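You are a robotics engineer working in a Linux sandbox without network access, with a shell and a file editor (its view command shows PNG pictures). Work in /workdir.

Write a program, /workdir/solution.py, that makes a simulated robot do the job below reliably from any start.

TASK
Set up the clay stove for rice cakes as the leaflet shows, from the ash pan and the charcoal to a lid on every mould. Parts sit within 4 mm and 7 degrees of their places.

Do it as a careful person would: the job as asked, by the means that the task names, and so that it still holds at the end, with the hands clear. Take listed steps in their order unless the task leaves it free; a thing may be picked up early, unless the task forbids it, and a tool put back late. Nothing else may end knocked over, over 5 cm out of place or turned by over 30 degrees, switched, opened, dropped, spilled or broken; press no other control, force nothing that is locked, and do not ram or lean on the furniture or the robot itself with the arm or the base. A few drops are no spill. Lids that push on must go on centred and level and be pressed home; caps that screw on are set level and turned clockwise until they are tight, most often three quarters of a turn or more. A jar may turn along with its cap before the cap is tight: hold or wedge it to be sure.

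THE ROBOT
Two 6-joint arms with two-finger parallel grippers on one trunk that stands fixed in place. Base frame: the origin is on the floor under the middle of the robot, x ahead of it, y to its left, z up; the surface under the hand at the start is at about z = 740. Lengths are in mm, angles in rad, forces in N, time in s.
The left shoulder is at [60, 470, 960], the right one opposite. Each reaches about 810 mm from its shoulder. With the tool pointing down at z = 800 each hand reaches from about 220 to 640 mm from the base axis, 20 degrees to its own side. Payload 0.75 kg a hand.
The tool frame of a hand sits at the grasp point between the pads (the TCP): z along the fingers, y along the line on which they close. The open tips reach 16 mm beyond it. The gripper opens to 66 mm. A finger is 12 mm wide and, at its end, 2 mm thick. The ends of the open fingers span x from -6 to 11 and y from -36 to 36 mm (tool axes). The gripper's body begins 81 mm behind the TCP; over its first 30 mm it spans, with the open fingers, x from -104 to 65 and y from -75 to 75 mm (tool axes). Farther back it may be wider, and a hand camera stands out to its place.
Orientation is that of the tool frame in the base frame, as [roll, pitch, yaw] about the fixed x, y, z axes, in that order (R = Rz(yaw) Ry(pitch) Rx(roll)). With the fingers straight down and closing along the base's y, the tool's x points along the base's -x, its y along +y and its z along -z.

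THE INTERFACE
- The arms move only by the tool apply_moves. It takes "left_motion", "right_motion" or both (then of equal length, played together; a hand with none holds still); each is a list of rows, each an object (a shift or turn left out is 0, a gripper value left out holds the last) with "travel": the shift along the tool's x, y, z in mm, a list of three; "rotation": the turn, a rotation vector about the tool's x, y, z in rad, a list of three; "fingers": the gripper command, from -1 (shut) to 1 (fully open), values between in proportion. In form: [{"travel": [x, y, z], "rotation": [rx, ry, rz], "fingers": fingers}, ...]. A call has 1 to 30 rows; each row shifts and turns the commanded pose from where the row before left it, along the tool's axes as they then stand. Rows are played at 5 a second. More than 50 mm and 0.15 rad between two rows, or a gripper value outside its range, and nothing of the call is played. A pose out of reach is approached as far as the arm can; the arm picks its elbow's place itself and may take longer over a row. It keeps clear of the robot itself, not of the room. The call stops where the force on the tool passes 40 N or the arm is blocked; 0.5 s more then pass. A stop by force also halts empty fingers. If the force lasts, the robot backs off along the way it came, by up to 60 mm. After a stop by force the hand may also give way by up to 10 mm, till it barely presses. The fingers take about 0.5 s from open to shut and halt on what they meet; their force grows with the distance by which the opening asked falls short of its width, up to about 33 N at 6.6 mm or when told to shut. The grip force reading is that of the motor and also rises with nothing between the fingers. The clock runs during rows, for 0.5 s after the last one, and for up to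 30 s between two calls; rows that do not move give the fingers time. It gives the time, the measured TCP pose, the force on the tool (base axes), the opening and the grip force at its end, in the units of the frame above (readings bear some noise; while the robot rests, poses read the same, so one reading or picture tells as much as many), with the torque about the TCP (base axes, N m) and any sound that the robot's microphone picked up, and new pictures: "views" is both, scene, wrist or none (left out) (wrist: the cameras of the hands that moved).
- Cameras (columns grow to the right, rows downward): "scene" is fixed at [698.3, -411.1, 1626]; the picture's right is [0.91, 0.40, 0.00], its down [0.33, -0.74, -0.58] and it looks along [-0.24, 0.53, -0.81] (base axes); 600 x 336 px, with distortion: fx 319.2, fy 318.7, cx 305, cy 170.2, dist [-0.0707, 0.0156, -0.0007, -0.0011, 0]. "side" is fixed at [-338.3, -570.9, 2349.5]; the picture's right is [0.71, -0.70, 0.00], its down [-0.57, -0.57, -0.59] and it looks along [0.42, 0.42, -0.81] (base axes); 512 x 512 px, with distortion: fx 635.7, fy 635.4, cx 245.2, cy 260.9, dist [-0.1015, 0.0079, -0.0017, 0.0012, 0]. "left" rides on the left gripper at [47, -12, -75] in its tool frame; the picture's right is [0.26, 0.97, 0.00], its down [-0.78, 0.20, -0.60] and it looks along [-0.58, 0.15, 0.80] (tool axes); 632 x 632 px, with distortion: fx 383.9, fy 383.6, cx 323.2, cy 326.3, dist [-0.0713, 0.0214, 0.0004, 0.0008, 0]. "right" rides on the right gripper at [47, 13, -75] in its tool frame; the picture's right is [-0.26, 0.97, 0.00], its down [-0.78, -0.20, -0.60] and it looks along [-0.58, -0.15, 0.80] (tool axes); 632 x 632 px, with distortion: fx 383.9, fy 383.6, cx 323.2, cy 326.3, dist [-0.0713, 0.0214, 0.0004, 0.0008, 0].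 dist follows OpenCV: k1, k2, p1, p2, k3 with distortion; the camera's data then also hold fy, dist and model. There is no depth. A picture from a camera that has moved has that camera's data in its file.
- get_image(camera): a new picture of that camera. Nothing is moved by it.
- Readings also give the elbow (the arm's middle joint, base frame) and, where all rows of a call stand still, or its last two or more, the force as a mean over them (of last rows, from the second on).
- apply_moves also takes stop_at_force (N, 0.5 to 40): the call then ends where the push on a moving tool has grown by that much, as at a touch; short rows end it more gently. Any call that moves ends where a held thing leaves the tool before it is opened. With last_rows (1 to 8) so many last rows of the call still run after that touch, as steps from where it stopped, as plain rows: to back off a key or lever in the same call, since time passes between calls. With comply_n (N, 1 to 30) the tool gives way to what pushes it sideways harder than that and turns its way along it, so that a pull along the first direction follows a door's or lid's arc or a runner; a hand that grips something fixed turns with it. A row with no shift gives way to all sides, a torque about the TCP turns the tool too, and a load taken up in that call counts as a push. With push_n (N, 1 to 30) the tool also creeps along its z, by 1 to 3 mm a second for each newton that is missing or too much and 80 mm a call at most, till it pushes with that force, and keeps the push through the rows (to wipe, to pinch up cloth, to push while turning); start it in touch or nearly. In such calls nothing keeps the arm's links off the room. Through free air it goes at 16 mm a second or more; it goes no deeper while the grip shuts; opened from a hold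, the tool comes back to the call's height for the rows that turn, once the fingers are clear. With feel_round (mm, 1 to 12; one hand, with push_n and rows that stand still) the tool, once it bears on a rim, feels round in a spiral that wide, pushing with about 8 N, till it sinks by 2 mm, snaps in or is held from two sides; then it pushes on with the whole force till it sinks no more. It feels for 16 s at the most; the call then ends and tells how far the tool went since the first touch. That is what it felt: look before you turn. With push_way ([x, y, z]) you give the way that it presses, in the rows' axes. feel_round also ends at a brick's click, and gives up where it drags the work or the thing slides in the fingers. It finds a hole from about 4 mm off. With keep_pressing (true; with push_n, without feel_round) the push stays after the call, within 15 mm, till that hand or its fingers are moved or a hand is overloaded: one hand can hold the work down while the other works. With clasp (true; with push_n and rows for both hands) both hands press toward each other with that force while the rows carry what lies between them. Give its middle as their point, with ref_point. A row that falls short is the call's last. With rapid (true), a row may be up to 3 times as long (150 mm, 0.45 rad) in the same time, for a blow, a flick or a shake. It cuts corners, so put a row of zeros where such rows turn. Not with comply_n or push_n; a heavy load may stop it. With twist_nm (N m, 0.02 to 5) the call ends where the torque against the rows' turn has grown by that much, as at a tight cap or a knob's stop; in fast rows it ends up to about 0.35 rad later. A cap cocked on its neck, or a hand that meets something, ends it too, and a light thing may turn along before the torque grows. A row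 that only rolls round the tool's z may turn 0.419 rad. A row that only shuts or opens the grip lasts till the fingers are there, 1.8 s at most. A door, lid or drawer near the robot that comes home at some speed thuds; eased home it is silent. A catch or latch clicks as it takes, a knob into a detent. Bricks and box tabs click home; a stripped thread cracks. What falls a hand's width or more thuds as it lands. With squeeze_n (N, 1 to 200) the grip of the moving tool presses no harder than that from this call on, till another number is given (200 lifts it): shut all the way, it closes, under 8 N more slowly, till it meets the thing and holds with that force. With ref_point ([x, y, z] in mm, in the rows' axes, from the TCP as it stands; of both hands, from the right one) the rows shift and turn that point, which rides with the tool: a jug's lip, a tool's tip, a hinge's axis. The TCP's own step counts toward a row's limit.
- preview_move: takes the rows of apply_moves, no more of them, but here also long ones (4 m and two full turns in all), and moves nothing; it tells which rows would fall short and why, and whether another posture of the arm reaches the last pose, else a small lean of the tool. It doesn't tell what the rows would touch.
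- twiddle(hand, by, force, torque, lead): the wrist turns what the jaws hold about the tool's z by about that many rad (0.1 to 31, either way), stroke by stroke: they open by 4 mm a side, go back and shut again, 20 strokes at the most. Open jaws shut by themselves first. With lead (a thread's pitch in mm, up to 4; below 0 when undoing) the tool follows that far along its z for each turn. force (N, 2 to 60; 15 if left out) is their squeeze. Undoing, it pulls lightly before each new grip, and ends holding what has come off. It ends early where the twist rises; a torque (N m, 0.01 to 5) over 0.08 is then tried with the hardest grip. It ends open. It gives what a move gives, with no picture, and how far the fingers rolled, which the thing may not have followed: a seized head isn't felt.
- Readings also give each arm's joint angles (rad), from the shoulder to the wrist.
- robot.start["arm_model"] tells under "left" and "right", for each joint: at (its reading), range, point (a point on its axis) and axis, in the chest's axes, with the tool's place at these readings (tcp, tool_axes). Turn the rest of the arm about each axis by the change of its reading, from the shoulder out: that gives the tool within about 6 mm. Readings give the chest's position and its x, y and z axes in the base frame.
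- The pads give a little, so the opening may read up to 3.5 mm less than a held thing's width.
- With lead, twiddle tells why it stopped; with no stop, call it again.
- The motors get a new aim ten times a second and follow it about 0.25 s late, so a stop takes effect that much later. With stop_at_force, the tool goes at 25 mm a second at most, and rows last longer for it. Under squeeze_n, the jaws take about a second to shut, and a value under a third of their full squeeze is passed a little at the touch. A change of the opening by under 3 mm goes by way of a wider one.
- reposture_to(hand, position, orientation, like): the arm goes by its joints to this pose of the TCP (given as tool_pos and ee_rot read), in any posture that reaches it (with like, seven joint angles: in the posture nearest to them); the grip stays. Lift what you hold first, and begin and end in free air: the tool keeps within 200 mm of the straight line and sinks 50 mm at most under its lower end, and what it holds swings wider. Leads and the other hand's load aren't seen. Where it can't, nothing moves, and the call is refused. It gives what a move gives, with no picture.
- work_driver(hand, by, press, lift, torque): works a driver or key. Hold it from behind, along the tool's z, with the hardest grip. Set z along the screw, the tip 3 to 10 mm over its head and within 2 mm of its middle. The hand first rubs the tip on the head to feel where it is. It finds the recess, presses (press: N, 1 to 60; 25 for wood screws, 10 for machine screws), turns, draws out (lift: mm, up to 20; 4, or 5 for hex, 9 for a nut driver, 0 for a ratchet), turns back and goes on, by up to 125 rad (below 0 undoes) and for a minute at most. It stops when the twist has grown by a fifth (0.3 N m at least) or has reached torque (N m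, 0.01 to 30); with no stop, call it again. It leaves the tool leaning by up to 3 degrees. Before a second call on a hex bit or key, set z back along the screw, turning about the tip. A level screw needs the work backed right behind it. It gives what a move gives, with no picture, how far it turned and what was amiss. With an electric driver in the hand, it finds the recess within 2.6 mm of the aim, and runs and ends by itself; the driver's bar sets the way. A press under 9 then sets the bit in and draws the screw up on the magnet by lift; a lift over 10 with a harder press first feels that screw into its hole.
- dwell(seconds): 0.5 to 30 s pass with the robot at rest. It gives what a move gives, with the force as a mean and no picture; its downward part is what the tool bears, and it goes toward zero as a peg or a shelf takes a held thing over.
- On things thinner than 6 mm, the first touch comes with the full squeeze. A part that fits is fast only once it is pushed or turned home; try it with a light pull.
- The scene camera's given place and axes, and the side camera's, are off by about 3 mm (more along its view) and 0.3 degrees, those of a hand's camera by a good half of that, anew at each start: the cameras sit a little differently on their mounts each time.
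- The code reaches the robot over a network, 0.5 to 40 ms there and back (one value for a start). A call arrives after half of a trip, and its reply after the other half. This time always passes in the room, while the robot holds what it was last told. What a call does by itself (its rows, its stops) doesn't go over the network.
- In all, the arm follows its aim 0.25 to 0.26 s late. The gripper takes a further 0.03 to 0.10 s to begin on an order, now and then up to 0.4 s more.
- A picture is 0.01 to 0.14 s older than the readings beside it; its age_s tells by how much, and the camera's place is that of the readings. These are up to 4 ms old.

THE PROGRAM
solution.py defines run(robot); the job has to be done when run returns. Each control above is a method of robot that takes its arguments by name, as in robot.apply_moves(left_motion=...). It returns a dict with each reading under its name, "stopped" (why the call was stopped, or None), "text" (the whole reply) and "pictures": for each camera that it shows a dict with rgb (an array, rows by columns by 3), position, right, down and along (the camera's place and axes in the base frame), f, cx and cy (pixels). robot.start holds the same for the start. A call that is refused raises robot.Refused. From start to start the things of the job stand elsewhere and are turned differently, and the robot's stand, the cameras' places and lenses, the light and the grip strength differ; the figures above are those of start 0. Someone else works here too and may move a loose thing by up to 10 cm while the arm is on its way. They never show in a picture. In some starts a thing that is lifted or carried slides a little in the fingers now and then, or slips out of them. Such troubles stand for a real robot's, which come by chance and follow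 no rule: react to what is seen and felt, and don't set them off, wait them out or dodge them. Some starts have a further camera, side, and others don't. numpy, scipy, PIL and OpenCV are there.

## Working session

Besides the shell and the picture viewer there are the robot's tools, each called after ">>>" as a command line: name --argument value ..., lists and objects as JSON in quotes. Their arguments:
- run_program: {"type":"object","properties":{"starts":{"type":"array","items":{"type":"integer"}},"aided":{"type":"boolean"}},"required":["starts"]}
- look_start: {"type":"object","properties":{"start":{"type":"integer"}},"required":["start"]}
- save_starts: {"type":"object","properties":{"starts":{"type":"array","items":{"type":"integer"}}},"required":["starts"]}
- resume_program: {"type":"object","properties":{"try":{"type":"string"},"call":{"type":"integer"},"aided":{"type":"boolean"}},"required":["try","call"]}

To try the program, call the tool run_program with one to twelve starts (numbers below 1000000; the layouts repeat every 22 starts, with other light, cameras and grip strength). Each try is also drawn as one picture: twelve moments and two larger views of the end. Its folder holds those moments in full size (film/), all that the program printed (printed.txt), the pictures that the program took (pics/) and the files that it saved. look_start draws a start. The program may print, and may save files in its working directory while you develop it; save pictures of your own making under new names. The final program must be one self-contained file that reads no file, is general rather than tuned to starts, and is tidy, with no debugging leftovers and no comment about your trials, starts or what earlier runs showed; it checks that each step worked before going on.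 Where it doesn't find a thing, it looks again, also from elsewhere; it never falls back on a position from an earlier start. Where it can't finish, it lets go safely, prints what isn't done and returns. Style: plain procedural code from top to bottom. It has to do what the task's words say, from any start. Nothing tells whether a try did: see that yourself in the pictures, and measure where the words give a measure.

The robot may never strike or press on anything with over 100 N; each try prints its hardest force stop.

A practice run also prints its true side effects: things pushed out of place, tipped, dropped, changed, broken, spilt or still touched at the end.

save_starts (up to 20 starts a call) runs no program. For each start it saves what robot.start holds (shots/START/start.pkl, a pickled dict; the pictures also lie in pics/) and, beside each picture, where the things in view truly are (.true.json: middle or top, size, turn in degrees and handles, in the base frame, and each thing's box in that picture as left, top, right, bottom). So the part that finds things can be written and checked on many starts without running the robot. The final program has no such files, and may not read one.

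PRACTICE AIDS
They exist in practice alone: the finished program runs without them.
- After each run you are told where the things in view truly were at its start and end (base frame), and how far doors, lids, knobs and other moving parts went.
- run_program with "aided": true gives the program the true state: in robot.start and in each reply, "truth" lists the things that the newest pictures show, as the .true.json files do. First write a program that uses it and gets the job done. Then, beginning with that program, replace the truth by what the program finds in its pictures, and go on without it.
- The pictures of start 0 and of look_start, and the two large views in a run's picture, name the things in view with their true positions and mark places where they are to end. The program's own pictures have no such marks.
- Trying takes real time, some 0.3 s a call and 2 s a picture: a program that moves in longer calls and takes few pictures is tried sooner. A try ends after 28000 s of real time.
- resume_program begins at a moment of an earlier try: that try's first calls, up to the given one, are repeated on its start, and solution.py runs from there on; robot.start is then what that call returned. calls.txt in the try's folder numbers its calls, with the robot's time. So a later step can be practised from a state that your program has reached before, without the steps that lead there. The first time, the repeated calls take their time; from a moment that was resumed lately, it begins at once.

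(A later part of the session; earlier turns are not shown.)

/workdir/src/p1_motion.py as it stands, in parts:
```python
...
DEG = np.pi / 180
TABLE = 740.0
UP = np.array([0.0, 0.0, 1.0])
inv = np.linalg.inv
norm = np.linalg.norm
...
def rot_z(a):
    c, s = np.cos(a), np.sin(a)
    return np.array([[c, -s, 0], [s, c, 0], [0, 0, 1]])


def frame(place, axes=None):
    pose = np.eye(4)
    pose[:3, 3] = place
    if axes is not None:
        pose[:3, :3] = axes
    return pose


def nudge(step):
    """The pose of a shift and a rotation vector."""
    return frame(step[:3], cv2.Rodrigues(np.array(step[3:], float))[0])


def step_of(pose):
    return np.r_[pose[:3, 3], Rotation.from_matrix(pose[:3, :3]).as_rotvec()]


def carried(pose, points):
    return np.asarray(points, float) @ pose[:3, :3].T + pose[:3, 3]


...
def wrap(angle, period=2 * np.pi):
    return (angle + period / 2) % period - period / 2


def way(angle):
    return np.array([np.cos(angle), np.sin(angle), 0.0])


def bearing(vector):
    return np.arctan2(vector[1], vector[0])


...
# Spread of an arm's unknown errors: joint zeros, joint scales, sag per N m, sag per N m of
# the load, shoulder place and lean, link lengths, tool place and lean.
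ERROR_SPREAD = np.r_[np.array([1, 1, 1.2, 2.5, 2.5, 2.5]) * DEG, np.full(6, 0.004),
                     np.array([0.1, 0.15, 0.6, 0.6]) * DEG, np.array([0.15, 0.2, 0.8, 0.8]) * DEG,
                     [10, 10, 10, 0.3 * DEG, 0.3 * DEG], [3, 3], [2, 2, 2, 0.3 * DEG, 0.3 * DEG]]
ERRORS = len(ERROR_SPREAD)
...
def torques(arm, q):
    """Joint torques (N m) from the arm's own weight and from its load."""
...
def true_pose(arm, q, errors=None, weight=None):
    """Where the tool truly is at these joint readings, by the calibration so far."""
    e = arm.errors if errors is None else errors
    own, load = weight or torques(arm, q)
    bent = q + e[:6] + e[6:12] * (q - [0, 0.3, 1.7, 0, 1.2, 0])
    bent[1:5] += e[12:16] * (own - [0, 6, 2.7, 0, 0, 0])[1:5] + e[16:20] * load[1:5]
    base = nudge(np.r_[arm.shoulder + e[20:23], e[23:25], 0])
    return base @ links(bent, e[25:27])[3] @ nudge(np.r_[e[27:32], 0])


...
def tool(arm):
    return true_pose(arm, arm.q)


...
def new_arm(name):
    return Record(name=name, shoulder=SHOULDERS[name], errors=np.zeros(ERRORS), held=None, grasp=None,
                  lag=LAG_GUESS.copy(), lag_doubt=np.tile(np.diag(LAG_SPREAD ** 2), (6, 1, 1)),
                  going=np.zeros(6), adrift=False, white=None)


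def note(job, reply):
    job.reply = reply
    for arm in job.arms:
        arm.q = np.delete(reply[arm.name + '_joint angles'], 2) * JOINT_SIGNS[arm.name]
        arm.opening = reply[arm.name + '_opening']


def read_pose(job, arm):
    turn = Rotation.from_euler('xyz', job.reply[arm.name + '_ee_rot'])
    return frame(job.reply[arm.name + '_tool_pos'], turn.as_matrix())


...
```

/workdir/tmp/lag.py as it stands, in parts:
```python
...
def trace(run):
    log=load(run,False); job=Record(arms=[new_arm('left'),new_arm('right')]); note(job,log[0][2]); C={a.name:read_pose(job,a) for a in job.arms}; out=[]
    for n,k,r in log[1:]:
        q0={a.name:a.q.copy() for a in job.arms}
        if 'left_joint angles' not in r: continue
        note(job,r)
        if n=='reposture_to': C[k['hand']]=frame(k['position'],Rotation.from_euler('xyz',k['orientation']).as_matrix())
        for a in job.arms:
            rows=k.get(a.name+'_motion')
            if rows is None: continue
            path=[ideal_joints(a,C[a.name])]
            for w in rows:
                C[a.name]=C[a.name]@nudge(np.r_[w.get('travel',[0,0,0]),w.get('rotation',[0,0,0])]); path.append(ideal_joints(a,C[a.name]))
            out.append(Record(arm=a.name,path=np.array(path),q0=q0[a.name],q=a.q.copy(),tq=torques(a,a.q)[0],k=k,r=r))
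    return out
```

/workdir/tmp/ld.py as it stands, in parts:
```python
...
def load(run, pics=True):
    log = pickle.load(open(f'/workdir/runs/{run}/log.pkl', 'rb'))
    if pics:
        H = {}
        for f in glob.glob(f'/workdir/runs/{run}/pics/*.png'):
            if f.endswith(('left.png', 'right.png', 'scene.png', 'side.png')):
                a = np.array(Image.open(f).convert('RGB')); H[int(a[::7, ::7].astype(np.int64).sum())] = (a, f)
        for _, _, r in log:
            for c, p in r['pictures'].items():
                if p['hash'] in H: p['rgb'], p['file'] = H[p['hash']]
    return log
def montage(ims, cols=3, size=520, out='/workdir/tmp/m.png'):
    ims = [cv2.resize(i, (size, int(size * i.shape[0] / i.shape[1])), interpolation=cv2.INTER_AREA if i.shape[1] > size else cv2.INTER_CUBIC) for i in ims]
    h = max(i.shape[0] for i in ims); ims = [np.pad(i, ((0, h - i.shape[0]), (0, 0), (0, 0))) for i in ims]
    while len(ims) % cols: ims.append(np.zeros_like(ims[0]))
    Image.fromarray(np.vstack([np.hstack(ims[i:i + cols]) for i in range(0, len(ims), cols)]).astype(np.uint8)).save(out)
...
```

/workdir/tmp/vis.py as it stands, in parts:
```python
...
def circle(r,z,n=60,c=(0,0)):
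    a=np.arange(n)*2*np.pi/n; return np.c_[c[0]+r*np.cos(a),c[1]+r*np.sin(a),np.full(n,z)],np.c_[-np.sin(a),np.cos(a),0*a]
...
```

View /workdir/tmp/m.png

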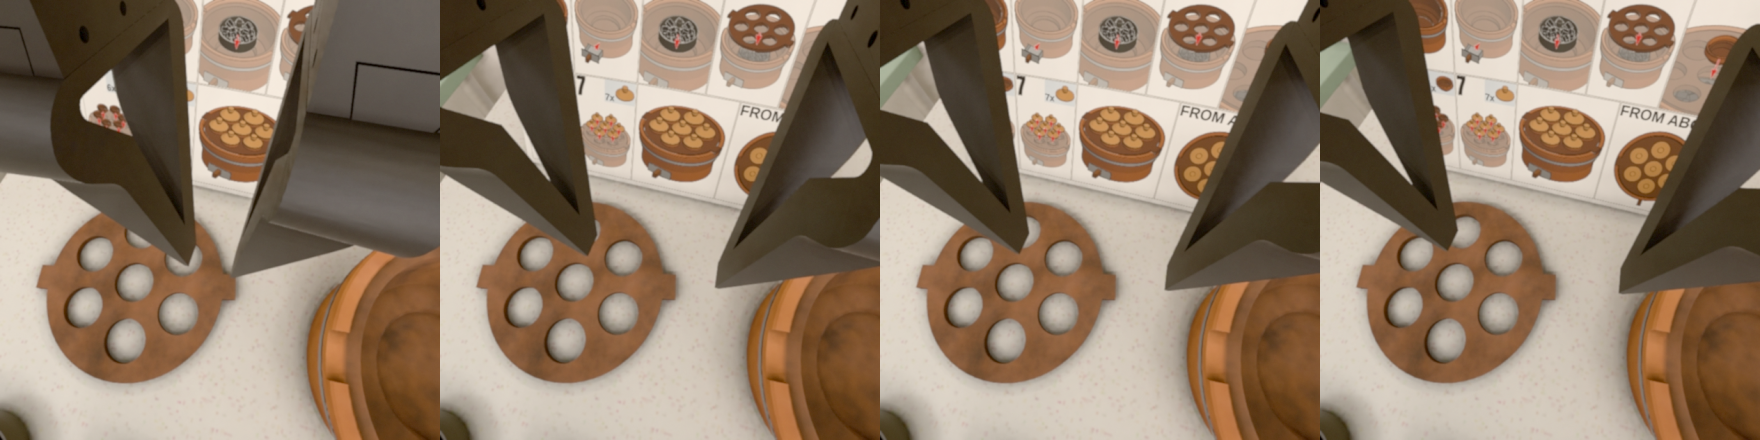

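```bash
cd /workdir; python - <<'E'
s=open('src/p1_motion.py').read()
s=s.replace('''# the load, shoulder place and lean, link lengths, tool place and lean.
''','''# the load, shoulder place and lean, link lengths, tool place and lean, and a local rest.
''').replace('''[3, 3], [2, 2, 2, 0.3 * DEG, 0.3 * DEG]]''','''[3, 3], [2, 2, 2, 0.3 * DEG, 0.3 * DEG],
                     np.full(3, 0.6), np.full(3, 0.12 * DEG)]''').replace("@ nudge(np.r_[e[27:32], 0])","@ nudge(np.r_[e[27:32], 0] + e[32:])")
s=s.replace('''def carried(pose, points):''','''def adjoint(pose):
    """Turns a small step given in this pose's own axes into one in the axes that hold it."""
    axes = pose[:3, :3]
    return np.block([[axes, np.cross(pose[:3, 3], axes.T).T], [np.zeros((3, 3)), axes]])


def carried(pose, points):''')
s=s.replace("going=np.zeros(6), adrift=False, white=None)","going=np.zeros(6), adrift=True, whites=[], mount=None, mount_known=False,\n                  looked_from=np.eye(4), view=None)")
open('src/p1_motion.py','w').write(s)
E
cat > src/p2_vision.py <<'E'


# ---------------------------------------------------------------- shapes

# Picture layers in which edges are sought: redness, brightness and blackness.
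CLAY, LIGHT, BLACK = range(3)
FAR, ALL, NEAR = -1, 0, 1


def arc(layer, radius, height, inside=1, side=ALL, centre=(0, 0), count=48):
    """Edge points on a circle, as rows of place, direction, facing and layer.

    The layer is higher to the left of the direction. A point shows where it faces the camera.
    """
    out = np.array([way(a) for a in (np.arange(count) + 0.5) * 2 * np.pi / count])
    facing = out * side if side else np.tile(UP, (count, 1))
    return np.c_[radius * out + [*centre, height], inside * np.cross(UP, out), facing, np.full(count, layer)]


def bar(layer, start, end, count, facing=UP):
    places = np.linspace(start, end, count)
    direction = (places[-1] - places[0]) / norm(places[-1] - places[0])
    return np.c_[places, np.tile([*direction, *facing, layer], (count, 1))]


def both_sides(edge, axis):
    flip = np.where(np.arange(3) == axis, -1, 1)
    return np.r_[edge, edge * np.r_[flip, -flip, flip, 1]]


def clear_of_lugs(edge):
    return edge[np.abs(edge[:, 1]) > 21]


def outline(*edges):
    """Edges in one table, with their number in a last column."""
    return np.vstack([np.c_[edge, np.full(len(edge), i)] for i, edge in enumerate(edges)])


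# Each part is described from the middle of its underside. The stove's opening faces -y, its
# notches and the plate's lugs lie on x, and the pan's handle points along -y.
HOLES = [np.zeros(3)] + [67.1 * way((30 + 60 * i) * DEG) for i in range(6)]
NOTCHES = both_sides(both_sides(bar(CLAY, (116, 17.7, 120.5), (124, 17.7, 120.5), 5), 0), 1)
DOORWAY = np.r_[both_sides(bar(CLAY, (36.8, -104.2, 32), (36.8, -104.2, 10), 8, (0, -1, 0)), 0)]
EDGES = {
    'stove': outline(clear_of_lugs(arc(CLAY, 126.5, 118.9, 1, FAR, count=96)),
                     clear_of_lugs(arc(CLAY, 114.3, 119.8, -1, count=96)),
                     arc(CLAY, 123.1, 82.7, -1, NEAR), arc(CLAY, 124.6, 94.9, 1, NEAR), NOTCHES, DOORWAY),
    'pan': outline(both_sides(bar(LIGHT, (32.3, 70, 21), (32.3, -30, 21), 18), 0),
                   bar(LIGHT, (-28, 74, 21), (28, 74, 21), 12), bar(LIGHT, (30, -37.5, 30), (-30, -37.5, 30), 12),
                   both_sides(bar(CLAY, (6.1, -73, 22), (6.1, -48, 22), 7, (-1, 0, 0)), 0),
                   both_sides(bar(CLAY, (6.1, -73, 9), (6.1, -48, 9), 7, (1, 0, 0)), 0)),
    'basket': outline(arc(BLACK, 55, 31, 1, FAR), arc(BLACK, 55, 0, 1, NEAR), arc(LIGHT, 52.9, 31, -1),
                      arc(LIGHT, 8.7, 56, count=16)),
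    'plate': outline(clear_of_lugs(arc(CLAY, 110.3, 10, 1, FAR, count=64)),
                     clear_of_lugs(arc(CLAY, 110.3, 0, 1, NEAR, count=64)),
                     np.vstack([arc(CLAY, 24, 10, -1, NEAR, hole[:2], 20) for hole in HOLES]),
                     np.vstack([arc(CLAY, 24, 0, -1, FAR, hole[:2], 20) for hole in HOLES]),
                     both_sides(both_sides(bar(CLAY, (124, 14.5, 10), (113, 14.5, 10), 5, (0, -1, 0)), 0), 1),
                     both_sides(both_sides(bar(CLAY, (124, 14.5, 0), (113, 14.5, 0), 5, (0, 1, 0)), 0), 1)),
    'mould': outline(arc(CLAY, 24.6, 22, -1), arc(CLAY, 28, 21, 1, FAR), arc(CLAY, 28, 12.5, 1, NEAR)),
    'lid': outline(arc(CLAY, 29, 9, 1, FAR), arc(CLAY, 29, 6, 1, NEAR), arc(CLAY, 8.7, 33.5, count=20)),
}

# Upright rings that fill each part: middle x and y, inner and outer radius, bottom and top.
SOLIDS = {
    'stove': [(0, 0, 0, 110, 0, 45), (0, 0, 88, 114, 45, 62), (0, 0, 96, 121, 62, 82), (0, 0, 101, 124, 82, 110),
              (0, 0, 115, 125.5, 110, 118)],
    'pan': [(0, 45, 0, 46, 0, 21), (0, -8, 0, 48, 0, 26), (0, -60, 0, 16, 0, 23)],
    'basket': [(0, 0, 0, 55, 0, 31), (0, 0, 0, 9, 31, 56)],
    'plate': [(0, 0, 0, 110.3, 0, 10), (113, 0, 0, 17, 0, 10), (-113, 0, 0, 17, 0, 10)],
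    'mould': [(0, 0, 0, 28, 12.5, 22), (0, 0, 0, 21, 0, 12.5)],
    'lid': [(0, 0, 0, 29, 6, 9), (0, 0, 0, 21, 0, 13), (0, 0, 0, 9, 13, 34)],
}
RADIUS = {'stove': 126.5, 'pan': 80.0, 'basket': 55.0, 'plate': 127.0, 'mould': 28.0, 'lid': 29.0}
MASS = {'stove': 0.0, 'pan': 0.15, 'basket': 0.2, 'plate': 0.5, 'mould': 0.03, 'lid': 0.03}
COUNT = {'stove': 1, 'plate': 1, 'basket': 1, 'pan': 1, 'mould': 7, 'lid': 7}


def finger_edges(opening):
    half = opening / 2
    one = [bar(BLACK, (-3.2, half + 0.4, 10.9), (-18.5, half + 4.6, -31.3), 14),
           bar(BLACK, (13.1, half + 11.8, -8.7), (8.5, half + 3.6, 12.5), 12),
           bar(BLACK, (5.0, half, 15.6), (0.8, half, 15.6), 6)]
    edges = outline(*[both_sides(edge, 1) for edge in one])
    edges[:, 3:6] *= -1
    return edges


def finger_corners(opening, side):
    corners = np.array([(-2, -0.3, 16), (8.3, -0.3, 16), (8.3, 2.7, 16), (14, 13, -10), (-11, 2.2, -10),
                        (-23, 5.4, -43), (-29, 7, -58), (25, 5, -43), (23, 26, -40), (-40, 45, -55)])
    return (corners + [0, opening / 2, 0]) * [1, side, 1]


def surface(kind):
    """Points round the rims of a part's solids."""
    return np.array([(x + outer * np.cos(a), y + outer * np.sin(a), z) for x, y, _, outer, low, high in SOLIDS[kind]
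                     for z in (low, high) for a in np.arange(16) * np.pi / 8])


def solids_of(things):
    rings = [np.r_[carried(place(thing), [x, y, low])[:2], inner, outer, place(thing)[2, 3] + [low, high]]
             for thing in things for x, y, inner, outer, low, high in SOLIDS[thing.kind]]
    return np.array(rings).reshape(-1, 6)


def hidden_by(rings, points, eye):
    """Which points the rings hide from the eye above them."""
    rise = np.maximum(eye[2] - points[:, 2], 1)[:, None]
    low = np.clip((rings[:, 4] - points[:, 2:]) / rise, 1.5 / rise, 1)
    high = np.minimum((rings[:, 5] - points[:, 2:]) / rise, 1)
    start, run = points[:, None, :2] - rings[:, :2], (eye[:2] - points[:, :2])[:, None]
    closest = np.clip(-(start * run).sum(2) / ((run * run).sum(2) + 1e-9), low, high)
    near, first, last = (norm(start + run * share[..., None], axis=2) for share in (closest, low, high))
    return ((high > low) & (near < rings[:, 3] + 0.7) & (np.maximum(first, last) > rings[:, 2])).any(1)


# ---------------------------------------------------------------- pictures

def project(view, points):
    lens = view.lens
    depth = np.maximum(points[..., 2], 1)
    x, y = points[..., 0] / depth, points[..., 1] / depth
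    k1, k2, p1, p2 = lens['dist'][:4]
    r2 = np.minimum(x * x + y * y, 3)
    gain = 1 + k1 * r2 + k2 * r2 * r2
    return np.stack([lens['f'] * (x * gain + 2 * p1 * x * y + p2 * (r2 + 2 * x * x)) + lens['cx'],
                     lens['fy'] * (y * gain + p1 * (r2 + 2 * y * y) + 2 * p2 * x * y) + lens['cy']], -1)


def sample(image, pixels):
    pixels = pixels.astype(np.float32)
    return cv2.remap(image, pixels[..., 0], pixels[..., 1], cv2.INTER_LINEAR)


def blank_out(view, free, points):
    hull = cv2.convexHull(np.clip(project(view, points), -3000, 3000).astype(np.int32))
    cv2.fillConvexPoly(free, hull, 0)
    cv2.polylines(free, [hull], True, 0, 8)


def take_view(job, arm):
    """The hand camera's last picture, white balanced and split into layers."""
    picture = job.reply['pictures'][arm.name]
    rgb = cv2.GaussianBlur(picture['rgb'].astype(np.float32), (0, 0), 0.7)
    pixels = rgb[::4, ::4].reshape(-1, 3)
    plain = pixels[(pixels.min(1) > 70) & (pixels.max(1) < 1.6 * pixels.min(1))]
    if len(plain) > 0.25 * len(pixels) or not arm.whites:
        arm.whites.append(np.median(plain, 0))
    rgb *= 170 / np.median(arm.whites, 0)
    red = rgb[..., 0]
    view = Record(arm=arm, lens=picture, rgb=rgb, layers=np.dstack([red - rgb[..., 2], rgb.mean(2), -np.minimum(red, 110)]))
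    view.slopes = [cv2.GaussianBlur(cv2.Sobel(view.layers, -1, 1 - i, i, scale=1 / 8), (0, 0), 1.2) for i in (0, 1)]
    view.free = np.pad(np.ones((red.shape[0] - 10, red.shape[1] - 10), np.uint8), 5)
    if arm.mount is None:
        axes = Rotation.from_matrix(np.array([picture['right'], picture['down'], picture['along']]).T)
        arm.mount = inv(read_pose(job, arm)) @ frame(picture['position'], axes.as_matrix())
    if not arm.mount_known and arm.opening > 60:
        found = fit(view, finger_edges(arm.opening), inv(arm.mount), np.diag([1.5] * 3 + [0.2 * DEG] * 3) ** 2, 3.5)
        if found.support > 0.8:
            arm.mount, arm.mount_known = inv(found.pose), True
    for side in (-1, 1):
        blank_out(view, view.free, carried(inv(arm.mount), finger_corners(arm.opening, side)))
    return view


def camera(arm):
    return tool(arm) @ arm.mount


def in_sight(view, edges, pose):
    """Which edge points face the camera and fall on the free part of the picture."""
    toward = inv(pose)[:3, 3] - edges[:, :3]
    points = carried(pose, edges[:, :3])
    facing = (toward * edges[:, 6:9]).sum(1) > 0
    return facing & (points[:, 2] > 20) & (sample(view.free, project(view, points)[None])[0] > 0)


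def edge_marks(view, edges, pose):
    """Pixels of the edge points, their uphill normals, and how a step of the part moves them."""
    points = carried(pose, edges[:, :3])
    pixels = project(view, points)
    moves = np.stack([(project(view, points + 0.1 * axis) - pixels) / 0.1 for axis in pose[:3, :3].T], 1)
    along = (moves * edges[:, 3:6, None]).sum(1)
    normals = along[:, ::-1] * [1, -1] / (norm(along, axis=1)[:, None] + 1e-9)
    pull = (moves * normals[:, None]).sum(2)
    return pixels, normals, np.c_[pull, np.cross(edges[:, :3], pull)]


def pick_layer(values, edges):
    return values[np.arange(len(edges)), ..., edges[:, 9].astype(int)]


def seek_edges(view, edges, pixels, normals, reach):
    """Distance along each normal to the best edge, and how steep that edge is."""
    steps = np.arange(-np.ceil(reach) - 2, np.ceil(reach) + 3)
    profile = pick_layer(sample(view.layers, pixels[:, None] + steps[:, None] * normals[:, None]), edges)
    slope = (profile[:, 2:] - profile[:, :-2]) / 2
    before, here, after = slope[:, :-2], slope[:, 1:-1], slope[:, 2:]
    peaks = np.where((here >= before) & (here > after), here, 0)
    best = np.arange(len(edges)), (np.sqrt(np.maximum(peaks, 0)) * np.exp(-(steps[2:-2] / reach) ** 2)).argmax(1)
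    fine = (before - after)[best] / np.minimum(2 * (before - 2 * here + after)[best], -1e-6)
    return steps[2:-2][best[1]] + np.clip(fine, -1, 1), peaks[best]


def best_shift(view, edges, pixels, normals, reach):
    """The shift in the picture that lays the edge points on the most edges."""
    steps = np.linspace(-reach, reach, 2 * int(min(reach / 1.5, 14)) + 1)
    shifts = np.stack(np.meshgrid(steps, steps), -1).reshape(-1, 2)
    moved = pixels[:, None] + shifts
    slope = sum(pick_layer(sample(view.slopes[i], moved), edges) * normals[:, i:i + 1] for i in (0, 1))
    return shifts[(np.tanh(slope / 8).mean(0) - 0.08 * (norm(shifts, axis=1) / reach) ** 2).argmax()]


def fit(view, edges, guess, doubt, slack):
    """Fits edges to the picture, from a pose in the camera's frame that may be some mm off.

    Gives the pose, the step that leads there from the guess, the doubt that is left, and the
    share of the edge points that lie on an edge of the picture.
    """
    groups = np.eye(int(edges[:, 10].max()) + 1)[edges[:, 10].astype(int)]
    pixels, normals, pulls = edge_marks(view, edges, guess)
    scale = view.lens['f'] / np.median(carried(guess, edges[:, :3])[:, 2])
    reach = np.clip(slack * scale, 3, 45)
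    offsets = normals @ best_shift(view, edges, pixels, normals, reach)
    prior = np.zeros((6 + groups.shape[1],) * 2)
    prior[:6, :6] = inv(doubt)
    prior[6:, 6:] = np.eye(groups.shape[1]) / (0.3 ** 2 + (0.2 * scale) ** 2)
    step = np.linalg.solve(pulls.T @ pulls / 4 + prior[:6, :6], pulls.T @ offsets / 4)
    close = max(1.2, 0.45 * scale)
    for share in (0.6, 0.4, 0.25, 0.15, 0, 0):
        width = max(reach * share, 2.2 * close)
        pixels, normals, pulls = edge_marks(view, edges, guess @ nudge(step))
        offsets, steepness = seek_edges(view, edges, pixels, normals, width)
        terms, wanted, rest = np.c_[pulls, groups], offsets + pulls @ step, offsets
        for _ in range(3):
            weights = np.clip((steepness - 1.5) / 4, 0, 1) / (1 + (rest / (0.4 * width)) ** 2) ** 2 / (0.25 * width) ** 2
            knowledge = terms.T * weights @ terms + prior
            solution = np.linalg.solve(knowledge, terms.T * weights @ wanted)
            rest = wanted - terms @ solution
        step = solution[:6]
    on_edge = (steepness > 2.5) & (np.abs(wanted - pulls @ step) < 1.5 * close) & (np.abs(rest) < close)
    return Record(pose=guess @ nudge(step), step=step, doubt=inv(knowledge)[:6, :6], support=on_edge.mean(),
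                  surprise=step @ prior[:6, :6] @ step, edges=edges, on_edge=on_edge)


# ---------------------------------------------------------------- the map

# One Kalman filter holds the errors of both arms and six numbers for each part at rest.
# A part that has been put into the stove has its pose relative to the stove.
ON_TABLE = np.array([1, 1, 0.2, 0.15 * DEG, 0.15 * DEG, 1])
ENOUGH_SUPPORT = {'stove': 0.55, 'pan': 0.6, 'basket': 0.5, 'plate': 0.6, 'mould': 0.62, 'lid': 0.62}


def place(thing):
    return place(thing.base) @ thing.pose if thing.base else thing.pose


def spot(thing):
    return place(thing)[:3, 3]


def parts(job, kind):
    return [thing for thing in job.things if thing.kind == kind]


def slots(job, thing):
    return 2 * ERRORS + 6 * [other is thing for other in job.things].index(True) + np.arange(6)


def arm_slots(job, arm):
    return ERRORS * (arm is job.arms[1]) + np.arange(ERRORS)


def remember(job, kind, pose, spread, base=None, sightings=0):
    thing = Record(kind=kind, pose=pose, base=base, sightings=sightings, misses=0, seat=None, seen=None)
    job.things.append(thing)
    job.doubt = np.pad(job.doubt, (0, 6))
    job.doubt[-6:, -6:] = np.diag(np.square(spread))
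    return thing


def forget(job, thing):
    gone = slots(job, thing)
    job.doubt = np.delete(np.delete(job.doubt, gone, 0), gone, 1)
    job.things = [other for other in job.things if other is not thing]


def loosen(job, thing, shift, turn):
    own = slots(job, thing)[[0, 1, 5]]
    job.doubt[own, own] += np.square([shift, shift, turn])


def let_calibration_age(job, arm):
    """The local part of the calibration fades with the way gone since the last look."""
    gone = step_of(inv(arm.looked_from) @ tool(arm))
    keep = np.exp(-0.05 - norm(gone[:3]) / 200 - norm(gone[3:]))
    local = arm_slots(job, arm)[-6:]
    arm.errors[-6:] *= keep
    job.doubt[local] *= keep
    job.doubt[:, local] *= keep
    job.doubt[local, local] += (1 - keep ** 2) * ERROR_SPREAD[-6:] ** 2
    arm.looked_from = tool(arm)


def error_effects(arm):
    """How each calibration number moves the tool, in its own axes."""
    weight, back = torques(arm, arm.q), inv(tool(arm))
    changes = np.diag(0.01 * ERROR_SPREAD)
    return np.array([step_of(back @ true_pose(arm, arm.q, arm.errors + change, weight)) for change in changes]).T / changes.sum(0)


def visible_edges(job, view, thing, pose):
    """The part's edge points that the view should show, and the share that they make up."""
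    eye, edges = camera(view.arm), EDGES[thing.kind]
    facing = ((carried(inv(pose), eye[:3, 3]) - edges[:, :3]) * edges[:, 6:9]).sum(1) > 0
    edges = edges[in_sight(view, edges, inv(eye) @ pose)]
    if len(edges):
        others = [other for other in job.things if other.sightings and (other is not thing or thing.kind == 'stove')]
        edges = edges[~hidden_by(solids_of(others), carried(pose, edges[:, :3]), eye[:3, 3])]
    return edges, len(edges) / max(facing.sum(), 1)


def sight(job, view, thing, slack=None):
    """Fits a known part in the view and lets the filter learn from it.

    Gives True if it is there, False if it is not, and None if the view cannot tell.
    """
    arm, pose = view.arm, place(thing)
    edges, share = visible_edges(job, view, thing, pose)
    guess = inv(camera(arm)) @ pose
    if share < 0.3 or len(edges) < 22 or norm(guess[:3, 3]) > 520 + 1.5 * RADIUS[thing.kind]:
        return None
    effect = np.zeros((6, len(job.doubt)))
    effect[:, slots(job, thing)] = np.eye(6)
    if thing.base:
        effect[:, slots(job, thing.base)] = adjoint(inv(thing.pose))
    effect[:, arm_slots(job, arm)] = -adjoint(inv(pose) @ tool(arm)) @ view.effects
    doubt = effect @ job.doubt @ effect.T + np.diag([0.25, 0.25, 0.3] + [0.3 / RADIUS[thing.kind]] * 3) ** 2
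    slack = slack or 1.5 + 2.5 * np.sqrt(np.linalg.eigvalsh(doubt[:3, :3]).max())
    found = fit(view, edges, guess, doubt, slack)
    if found.support < ENOUGH_SUPPORT[thing.kind] or found.surprise > 30:
        return False if share > 0.55 else None
    gain = job.doubt @ effect.T @ inv(doubt)
    change = gain @ found.step
    job.doubt -= gain @ (doubt - found.doubt - np.diag(0.03 * found.step) ** 2) @ gain.T
    job.doubt = (job.doubt + job.doubt.T) / 2
    for each in job.arms:
        each.errors += change[arm_slots(job, each)]
    for other, step in zip(job.things, change[2 * ERRORS:].reshape(-1, 6)):
        other.pose = other.pose @ nudge(step)
    thing.sightings, thing.misses, thing.seen, thing.found = thing.sightings + 1, 0, view, found
    return True


def sight_known(job, view):
    """Sights every known part, the large and near ones first, and drops those that are gone."""
    eye = camera(view.arm)[:3, 3]
    for thing in sorted(job.things, key=lambda other: norm(spot(other) - eye) / RADIUS[other.kind]):
        there = sight(job, view, thing)
        if there is False:
            kept = job.doubt.copy()
            loosen(job, thing, 8, 5 * DEG)
            if not sight(job, view, thing):
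                job.doubt = kept
                thing.misses += 1


# ---------------------------------------------------------------- finding parts

CELL = 2.5


def band(inner, outer):
    return lambda x, y: (np.hypot(x, y) >= inner) & (np.hypot(x, y) < outer)


def box(half, near, far):
    return lambda x, y: (np.abs(x) < half) & (y > near) & (y < far)


def hole_patches(x, y):
    return np.any([np.hypot(x - hole[0], y - hole[1]) < 17 for hole in HOLES], 0)


# Seen from above at a height, over a range of turns, a part shows these colours in these patches.
LOOKS = {
    'stove': (120, [0], [('bright', 1, band(113, 125)), ('bright', -0.7, band(85, 106)), ('clay', -0.3, band(132, 144))]),
    'plate': (8, range(0, 60, 10), [('clay', 1, band(94, 106)), ('clay', -0.6, hole_patches), ('clay', -0.6, band(118, 128))]),
    'basket': (26, [0], [('black', 1, band(0, 50)), ('black', -1, band(64, 76))]),
    'pan': (17, range(0, 360, 10), [('steel', 0.6, box(30, -34, 72)), ('clay', 0.7, box(5, -73, -46)),
                                    ('clay', -0.7, lambda x, y: box(24, -88, -30)(x, y) & ~box(11, -82, -38)(x, y)),
                                    ('steel', -0.5, lambda x, y: box(58, -40, 98)(x, y) & ~box(46, -40, 86)(x, y))]),
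    'mould': (19, [0], [('clay', 1, band(0, 25)), ('tan', -1, band(0, 19)), ('clay', -1, band(34, 41))]),
    'lid': (10, [0], [('tan', 1, band(0, 25)), ('clay', -1, band(34, 41))]),
}


def colours_from_above(view, height):
    """The table as seen from above at a height: its grid of places and a map for each colour."""
    eye = camera(view.arm)
    xs, ys = np.meshgrid(np.arange(90, 900, CELL), eye[1, 3] + np.arange(-520, 520, CELL))
    points = carried(inv(eye), np.dstack([xs, ys, np.full_like(xs, height)]))
    pixels = project(view, points)
    red, green, blue = np.moveaxis(sample(view.rgb, pixels), 2, 0)
    clay = np.clip(((red - blue) / (red + 15) - 0.25) / 0.2, 0, 1)
    colours = {'clay': clay, 'bright': clay * np.clip((red - blue - 65) / 40, 0, 1),
               'tan': clay * np.clip((green - 65) / 25, 0, 1), 'black': np.clip((65 - red) / 20, 0, 1) * (1 - clay),
               'steel': np.clip((blue - red) / (red + 15) / 0.05, 0, 1),
               'free': (sample(view.free, pixels) * (points[..., 2] > 20)).astype(np.float32)}
    return np.dstack([xs, ys]), colours


def candidates(view, kind, floor=TABLE):
    """Poses at which the view has the colours of that kind of part, the likeliest first."""
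    height, turns, patches = LOOKS[kind]
    grid, colours = colours_from_above(view, floor + height)
    size = int((RADIUS[kind] + 24) / CELL)
    xs, ys = np.meshgrid(*[np.arange(-size, size + 1) * CELL] * 2)
    scores = np.zeros((len(turns),) + grid.shape[:2], np.float32)
    for score, turn in zip(scores, np.array(turns) * DEG):
        for colour, weight, inside in patches:
            mask = inside(xs * np.cos(turn) + ys * np.sin(turn), ys * np.cos(turn) - xs * np.sin(turn))
            kernel = (mask / mask.sum()).astype(np.float32)
            shown = cv2.filter2D(colours['free'], -1, kernel, borderType=cv2.BORDER_CONSTANT)
            total = cv2.filter2D(colours[colour] * colours['free'], -1, kernel, borderType=cv2.BORDER_CONSTANT)
            score += np.where(shown > 0.55, weight * total / np.maximum(shown, 0.55), -1)
    best = scores.max(0)
    peaks = np.argwhere((best == cv2.dilate(best, np.ones((size, size)))) & (best > 0.42))
    peaks = sorted(map(tuple, peaks), key=lambda peak: -best[peak])[:3 * COUNT[kind]]
    return [frame([*grid[peak], floor], rot_z(turns[scores[:, peak[0], peak[1]].argmax()] * DEG)) for peak in peaks]


def best_turn(job, view, thing, edges, turns):
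    """The turn of the part about its axis that lays these edges best, and how well."""
    def score(turn):
        pose = inv(camera(view.arm)) @ thing.pose @ frame(0, rot_z(turn))
        shown = edges[in_sight(view, edges, pose)]
        if len(shown) < len(edges) / 4:
            return 0
        offsets, steepness = seek_edges(view, shown, *edge_marks(view, shown, pose)[:2], 2)
        return (np.tanh(steepness / 8) * np.exp(-(offsets / 2) ** 2)).sum() / max(len(shown), len(edges) / 2)

    scores = [score(turn) for turn in turns]
    return turns[int(np.argmax(scores))], max(scores)


def discover(job, view, kind):
    """Adds the parts of a kind that the view shows on the table and the map lacks."""
    for pose in candidates(view, kind):
        if any(norm(spot(other)[:2] - pose[:2, 3]) < 0.7 * max(RADIUS[other.kind], RADIUS[kind])
               for other in job.things if not other.misses and other.sightings):
            continue
        thing = remember(job, kind, pose, ON_TABLE * [150, 150, 1, 1, 1, 0.3])
        if kind == 'plate':
            lugs = EDGES['plate'][EDGES['plate'][:, 10] >= 2]
            turn = best_turn(job, view, thing, lugs, np.arange(0, 180, 1.5) * DEG)[0]
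            thing.pose = pose @ frame(0, rot_z(turn))
        if not sight(job, view, thing, 5 + 0.06 * RADIUS[kind]) or thing.found.support < ENOUGH_SUPPORT[kind] + 0.1:
            forget(job, thing)


def look(job, arm, seek=()):
    """Works the hand camera's last picture into the map."""
    let_calibration_age(job, arm)
    view = arm.view = take_view(job, arm)
    view.effects = error_effects(arm)
    sight_known(job, view)
    for kind in seek:
        discover(job, view, kind)
    return view
E
cat > tmp/off.py <<'E'
import sys, time; sys.path.insert(0,'/workdir/tmp')
from ld import *
import glob, json
src=''.join(open(f).read() for f in sorted(glob.glob('/workdir/src/p[0-9]*.py')))
exec(compile(src,'prog','exec'))
np.set_printoptions(precision=2,suppress=True,linewidth=190)
KIND={'clay stove':'stove','ash pan':'pan','charcoal basket':'basket','mould plate':'plate','clay mould':'mould','mould lid':'lid'}
def fresh():
    return Record(arms=[new_arm('left'),new_arm('right')],things=[],doubt=np.diag(np.tile(ERROR_SPREAD,2)**2))
def draw(job,view,extra=()):
    im=np.clip(view.rgb,0,255); im=(255*(im/255)**.8); im[view.free==0]=im[view.free==0]*.6+[0,0,70]; im=cv2.resize(im.astype(np.uint8),None,fx=2,fy=2,interpolation=cv2.INTER_CUBIC)
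    def pts(px,cols):
        for p,c in zip(px,cols): cv2.circle(im,(int((p[0]*2+.5)*16),int((p[1]*2+.5)*16)),22,c,-1,cv2.LINE_AA,4)
    for t in job.things:
        if t.seen is view: pts(project(view,carried(t.found.pose,t.found.edges[:,:3])),[(0,255,0) if o else (255,0,255) for o in t.found.on_edge])
        else:
            e,_=visible_edges(job,view,t,place(t))
            if len(e): pts(project(view,carried(inv(camera(view.arm))@place(t),e[:,:3])),[(0,200,255)]*len(e))
    for f in extra: pts(project(view,carried(f.pose,f.edges[:,:3])),[(255,255,0) if o else (255,0,0) for o in f.on_edge])
    return im[::-1,::-1].copy()
def compare(job,truth):
    out=[]
    for t in job.things:
        c=[u for u in truth if KIND.get(u['name'])==t.kind]; p=spot(t)
        u=min(c,key=lambda u:norm(u['centre'][:2]-p[:2])) if c else None
        out.append(f"{t.kind}{np.round(p[:2]).astype(int)}"+(f"e{np.round(p[:2]-u['centre'][:2]).astype(int)}" if u else '')+(f" yaw{wrap(bearing(t.pose[:3,0])-u['yaw']*DEG,np.pi)/DEG:.1f}" if t.kind in('stove','pan','plate') and u else '')+f" s{t.sightings}m{t.misses}")
    return '; '.join(out)
E
cat > tmp/t20.py <<'E'
from off import *
run=sys.argv[1]; log=load(run); job=fresh(); ims=[]
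for n,k,r in log[1:]:
    note(job,r)
    for a in job.arms:
        if a.name in r['pictures']:
            t0=time.process_time(); v=look(job,a,COUNT); ims.append(draw(job,v))
            print(a.name,a.mount_known,round(time.process_time()-t0,1),' '.join(f'{t.kind}:{t.found.support:.2f}/{t.found.surprise:.0f}' for t in job.things if t.seen is v))
print(compare(job,log[0][2]['truth'])); montage(ims[:6]+ims[-3:],3,600)
E
python tmp/t20.py 008_start0
```

```text
left False 2.1 plate:0.99/1 basket:0.68/5 pan:1.00/0 mould:0.98/2
left False 2.1 plate:0.95/1 basket:0.66/14
left False 2.1 plate:0.97/4
left False 2.0 mould:0.99/1
left False 2.1 lid:0.81/3
left False 2.1 pan:0.60/1 mould:0.98/1 lid:0.81/3 mould:1.00/0 mould:1.00/0 lid:0.86/0 lid:0.85/0 lid:0.90/0 lid:0.87/0
right False 2.1 lid:0.69/1 mould:0.98/2 mould:1.00/7 lid:0.75/1 lid:0.82/1
right False 2.1 
right False 2.2 lid:0.89/1 mould:1.00/1 lid:0.88/1 mould:0.85/0 mould:0.93/0
right False 2.2 lid:0.74/1 mould:1.00/2 mould:0.95/0 lid:0.90/1 lid:0.85/0 lid:0.70/1 mould:1.00/1 mould:1.00/1 lid:0.82/2 lid:0.87/1 mould:0.79/2 mould:1.00/1 stove:0.66/0
right False 2.2 lid:0.79/0 mould:1.00/0 mould:0.94/0 lid:0.81/0 lid:0.91/1 lid:0.86/0 mould:0.84/1 mould:1.00/1 lid:0.81/0 mould:0.85/0
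plate[492 601]e[ 1 -8] yaw0.2 s3m0; basket[263 685]e[ 2 -7] s2m0; pan[275 488]e[ 2 -5] yaw-0.6 s2m0; mould[271 260]e[ 1 -6] s3m0; lid[513  63]e[-1 -6] s4m0; mould[345  -9]e[-1 -5] s3m0; mould[360  79]e[ 0 -5] s3m0; lid[ 397 -144]e[-2 -5] s5m0; lid[257 -26]e[-1 -4] s2m0; lid[260 161]e[ 0 -5] s2m0; lid[246  69]e[-12  91] s3m0; mould[ 406 -229]e[ 128 -120] s4m0; mould[ 276 -113]e[-2 -4] s3m0; lid[ 526 -203]e[-3 -5] s3m0; lid[ 311 -200]e[-2 -4] s3m0; mould[633 -87]e[-2 -6] s2m0; mould[477 -52]e[-2 -5] s3m0; stove[487 271]e[ 1 -6] yaw86.8 s1m0
```

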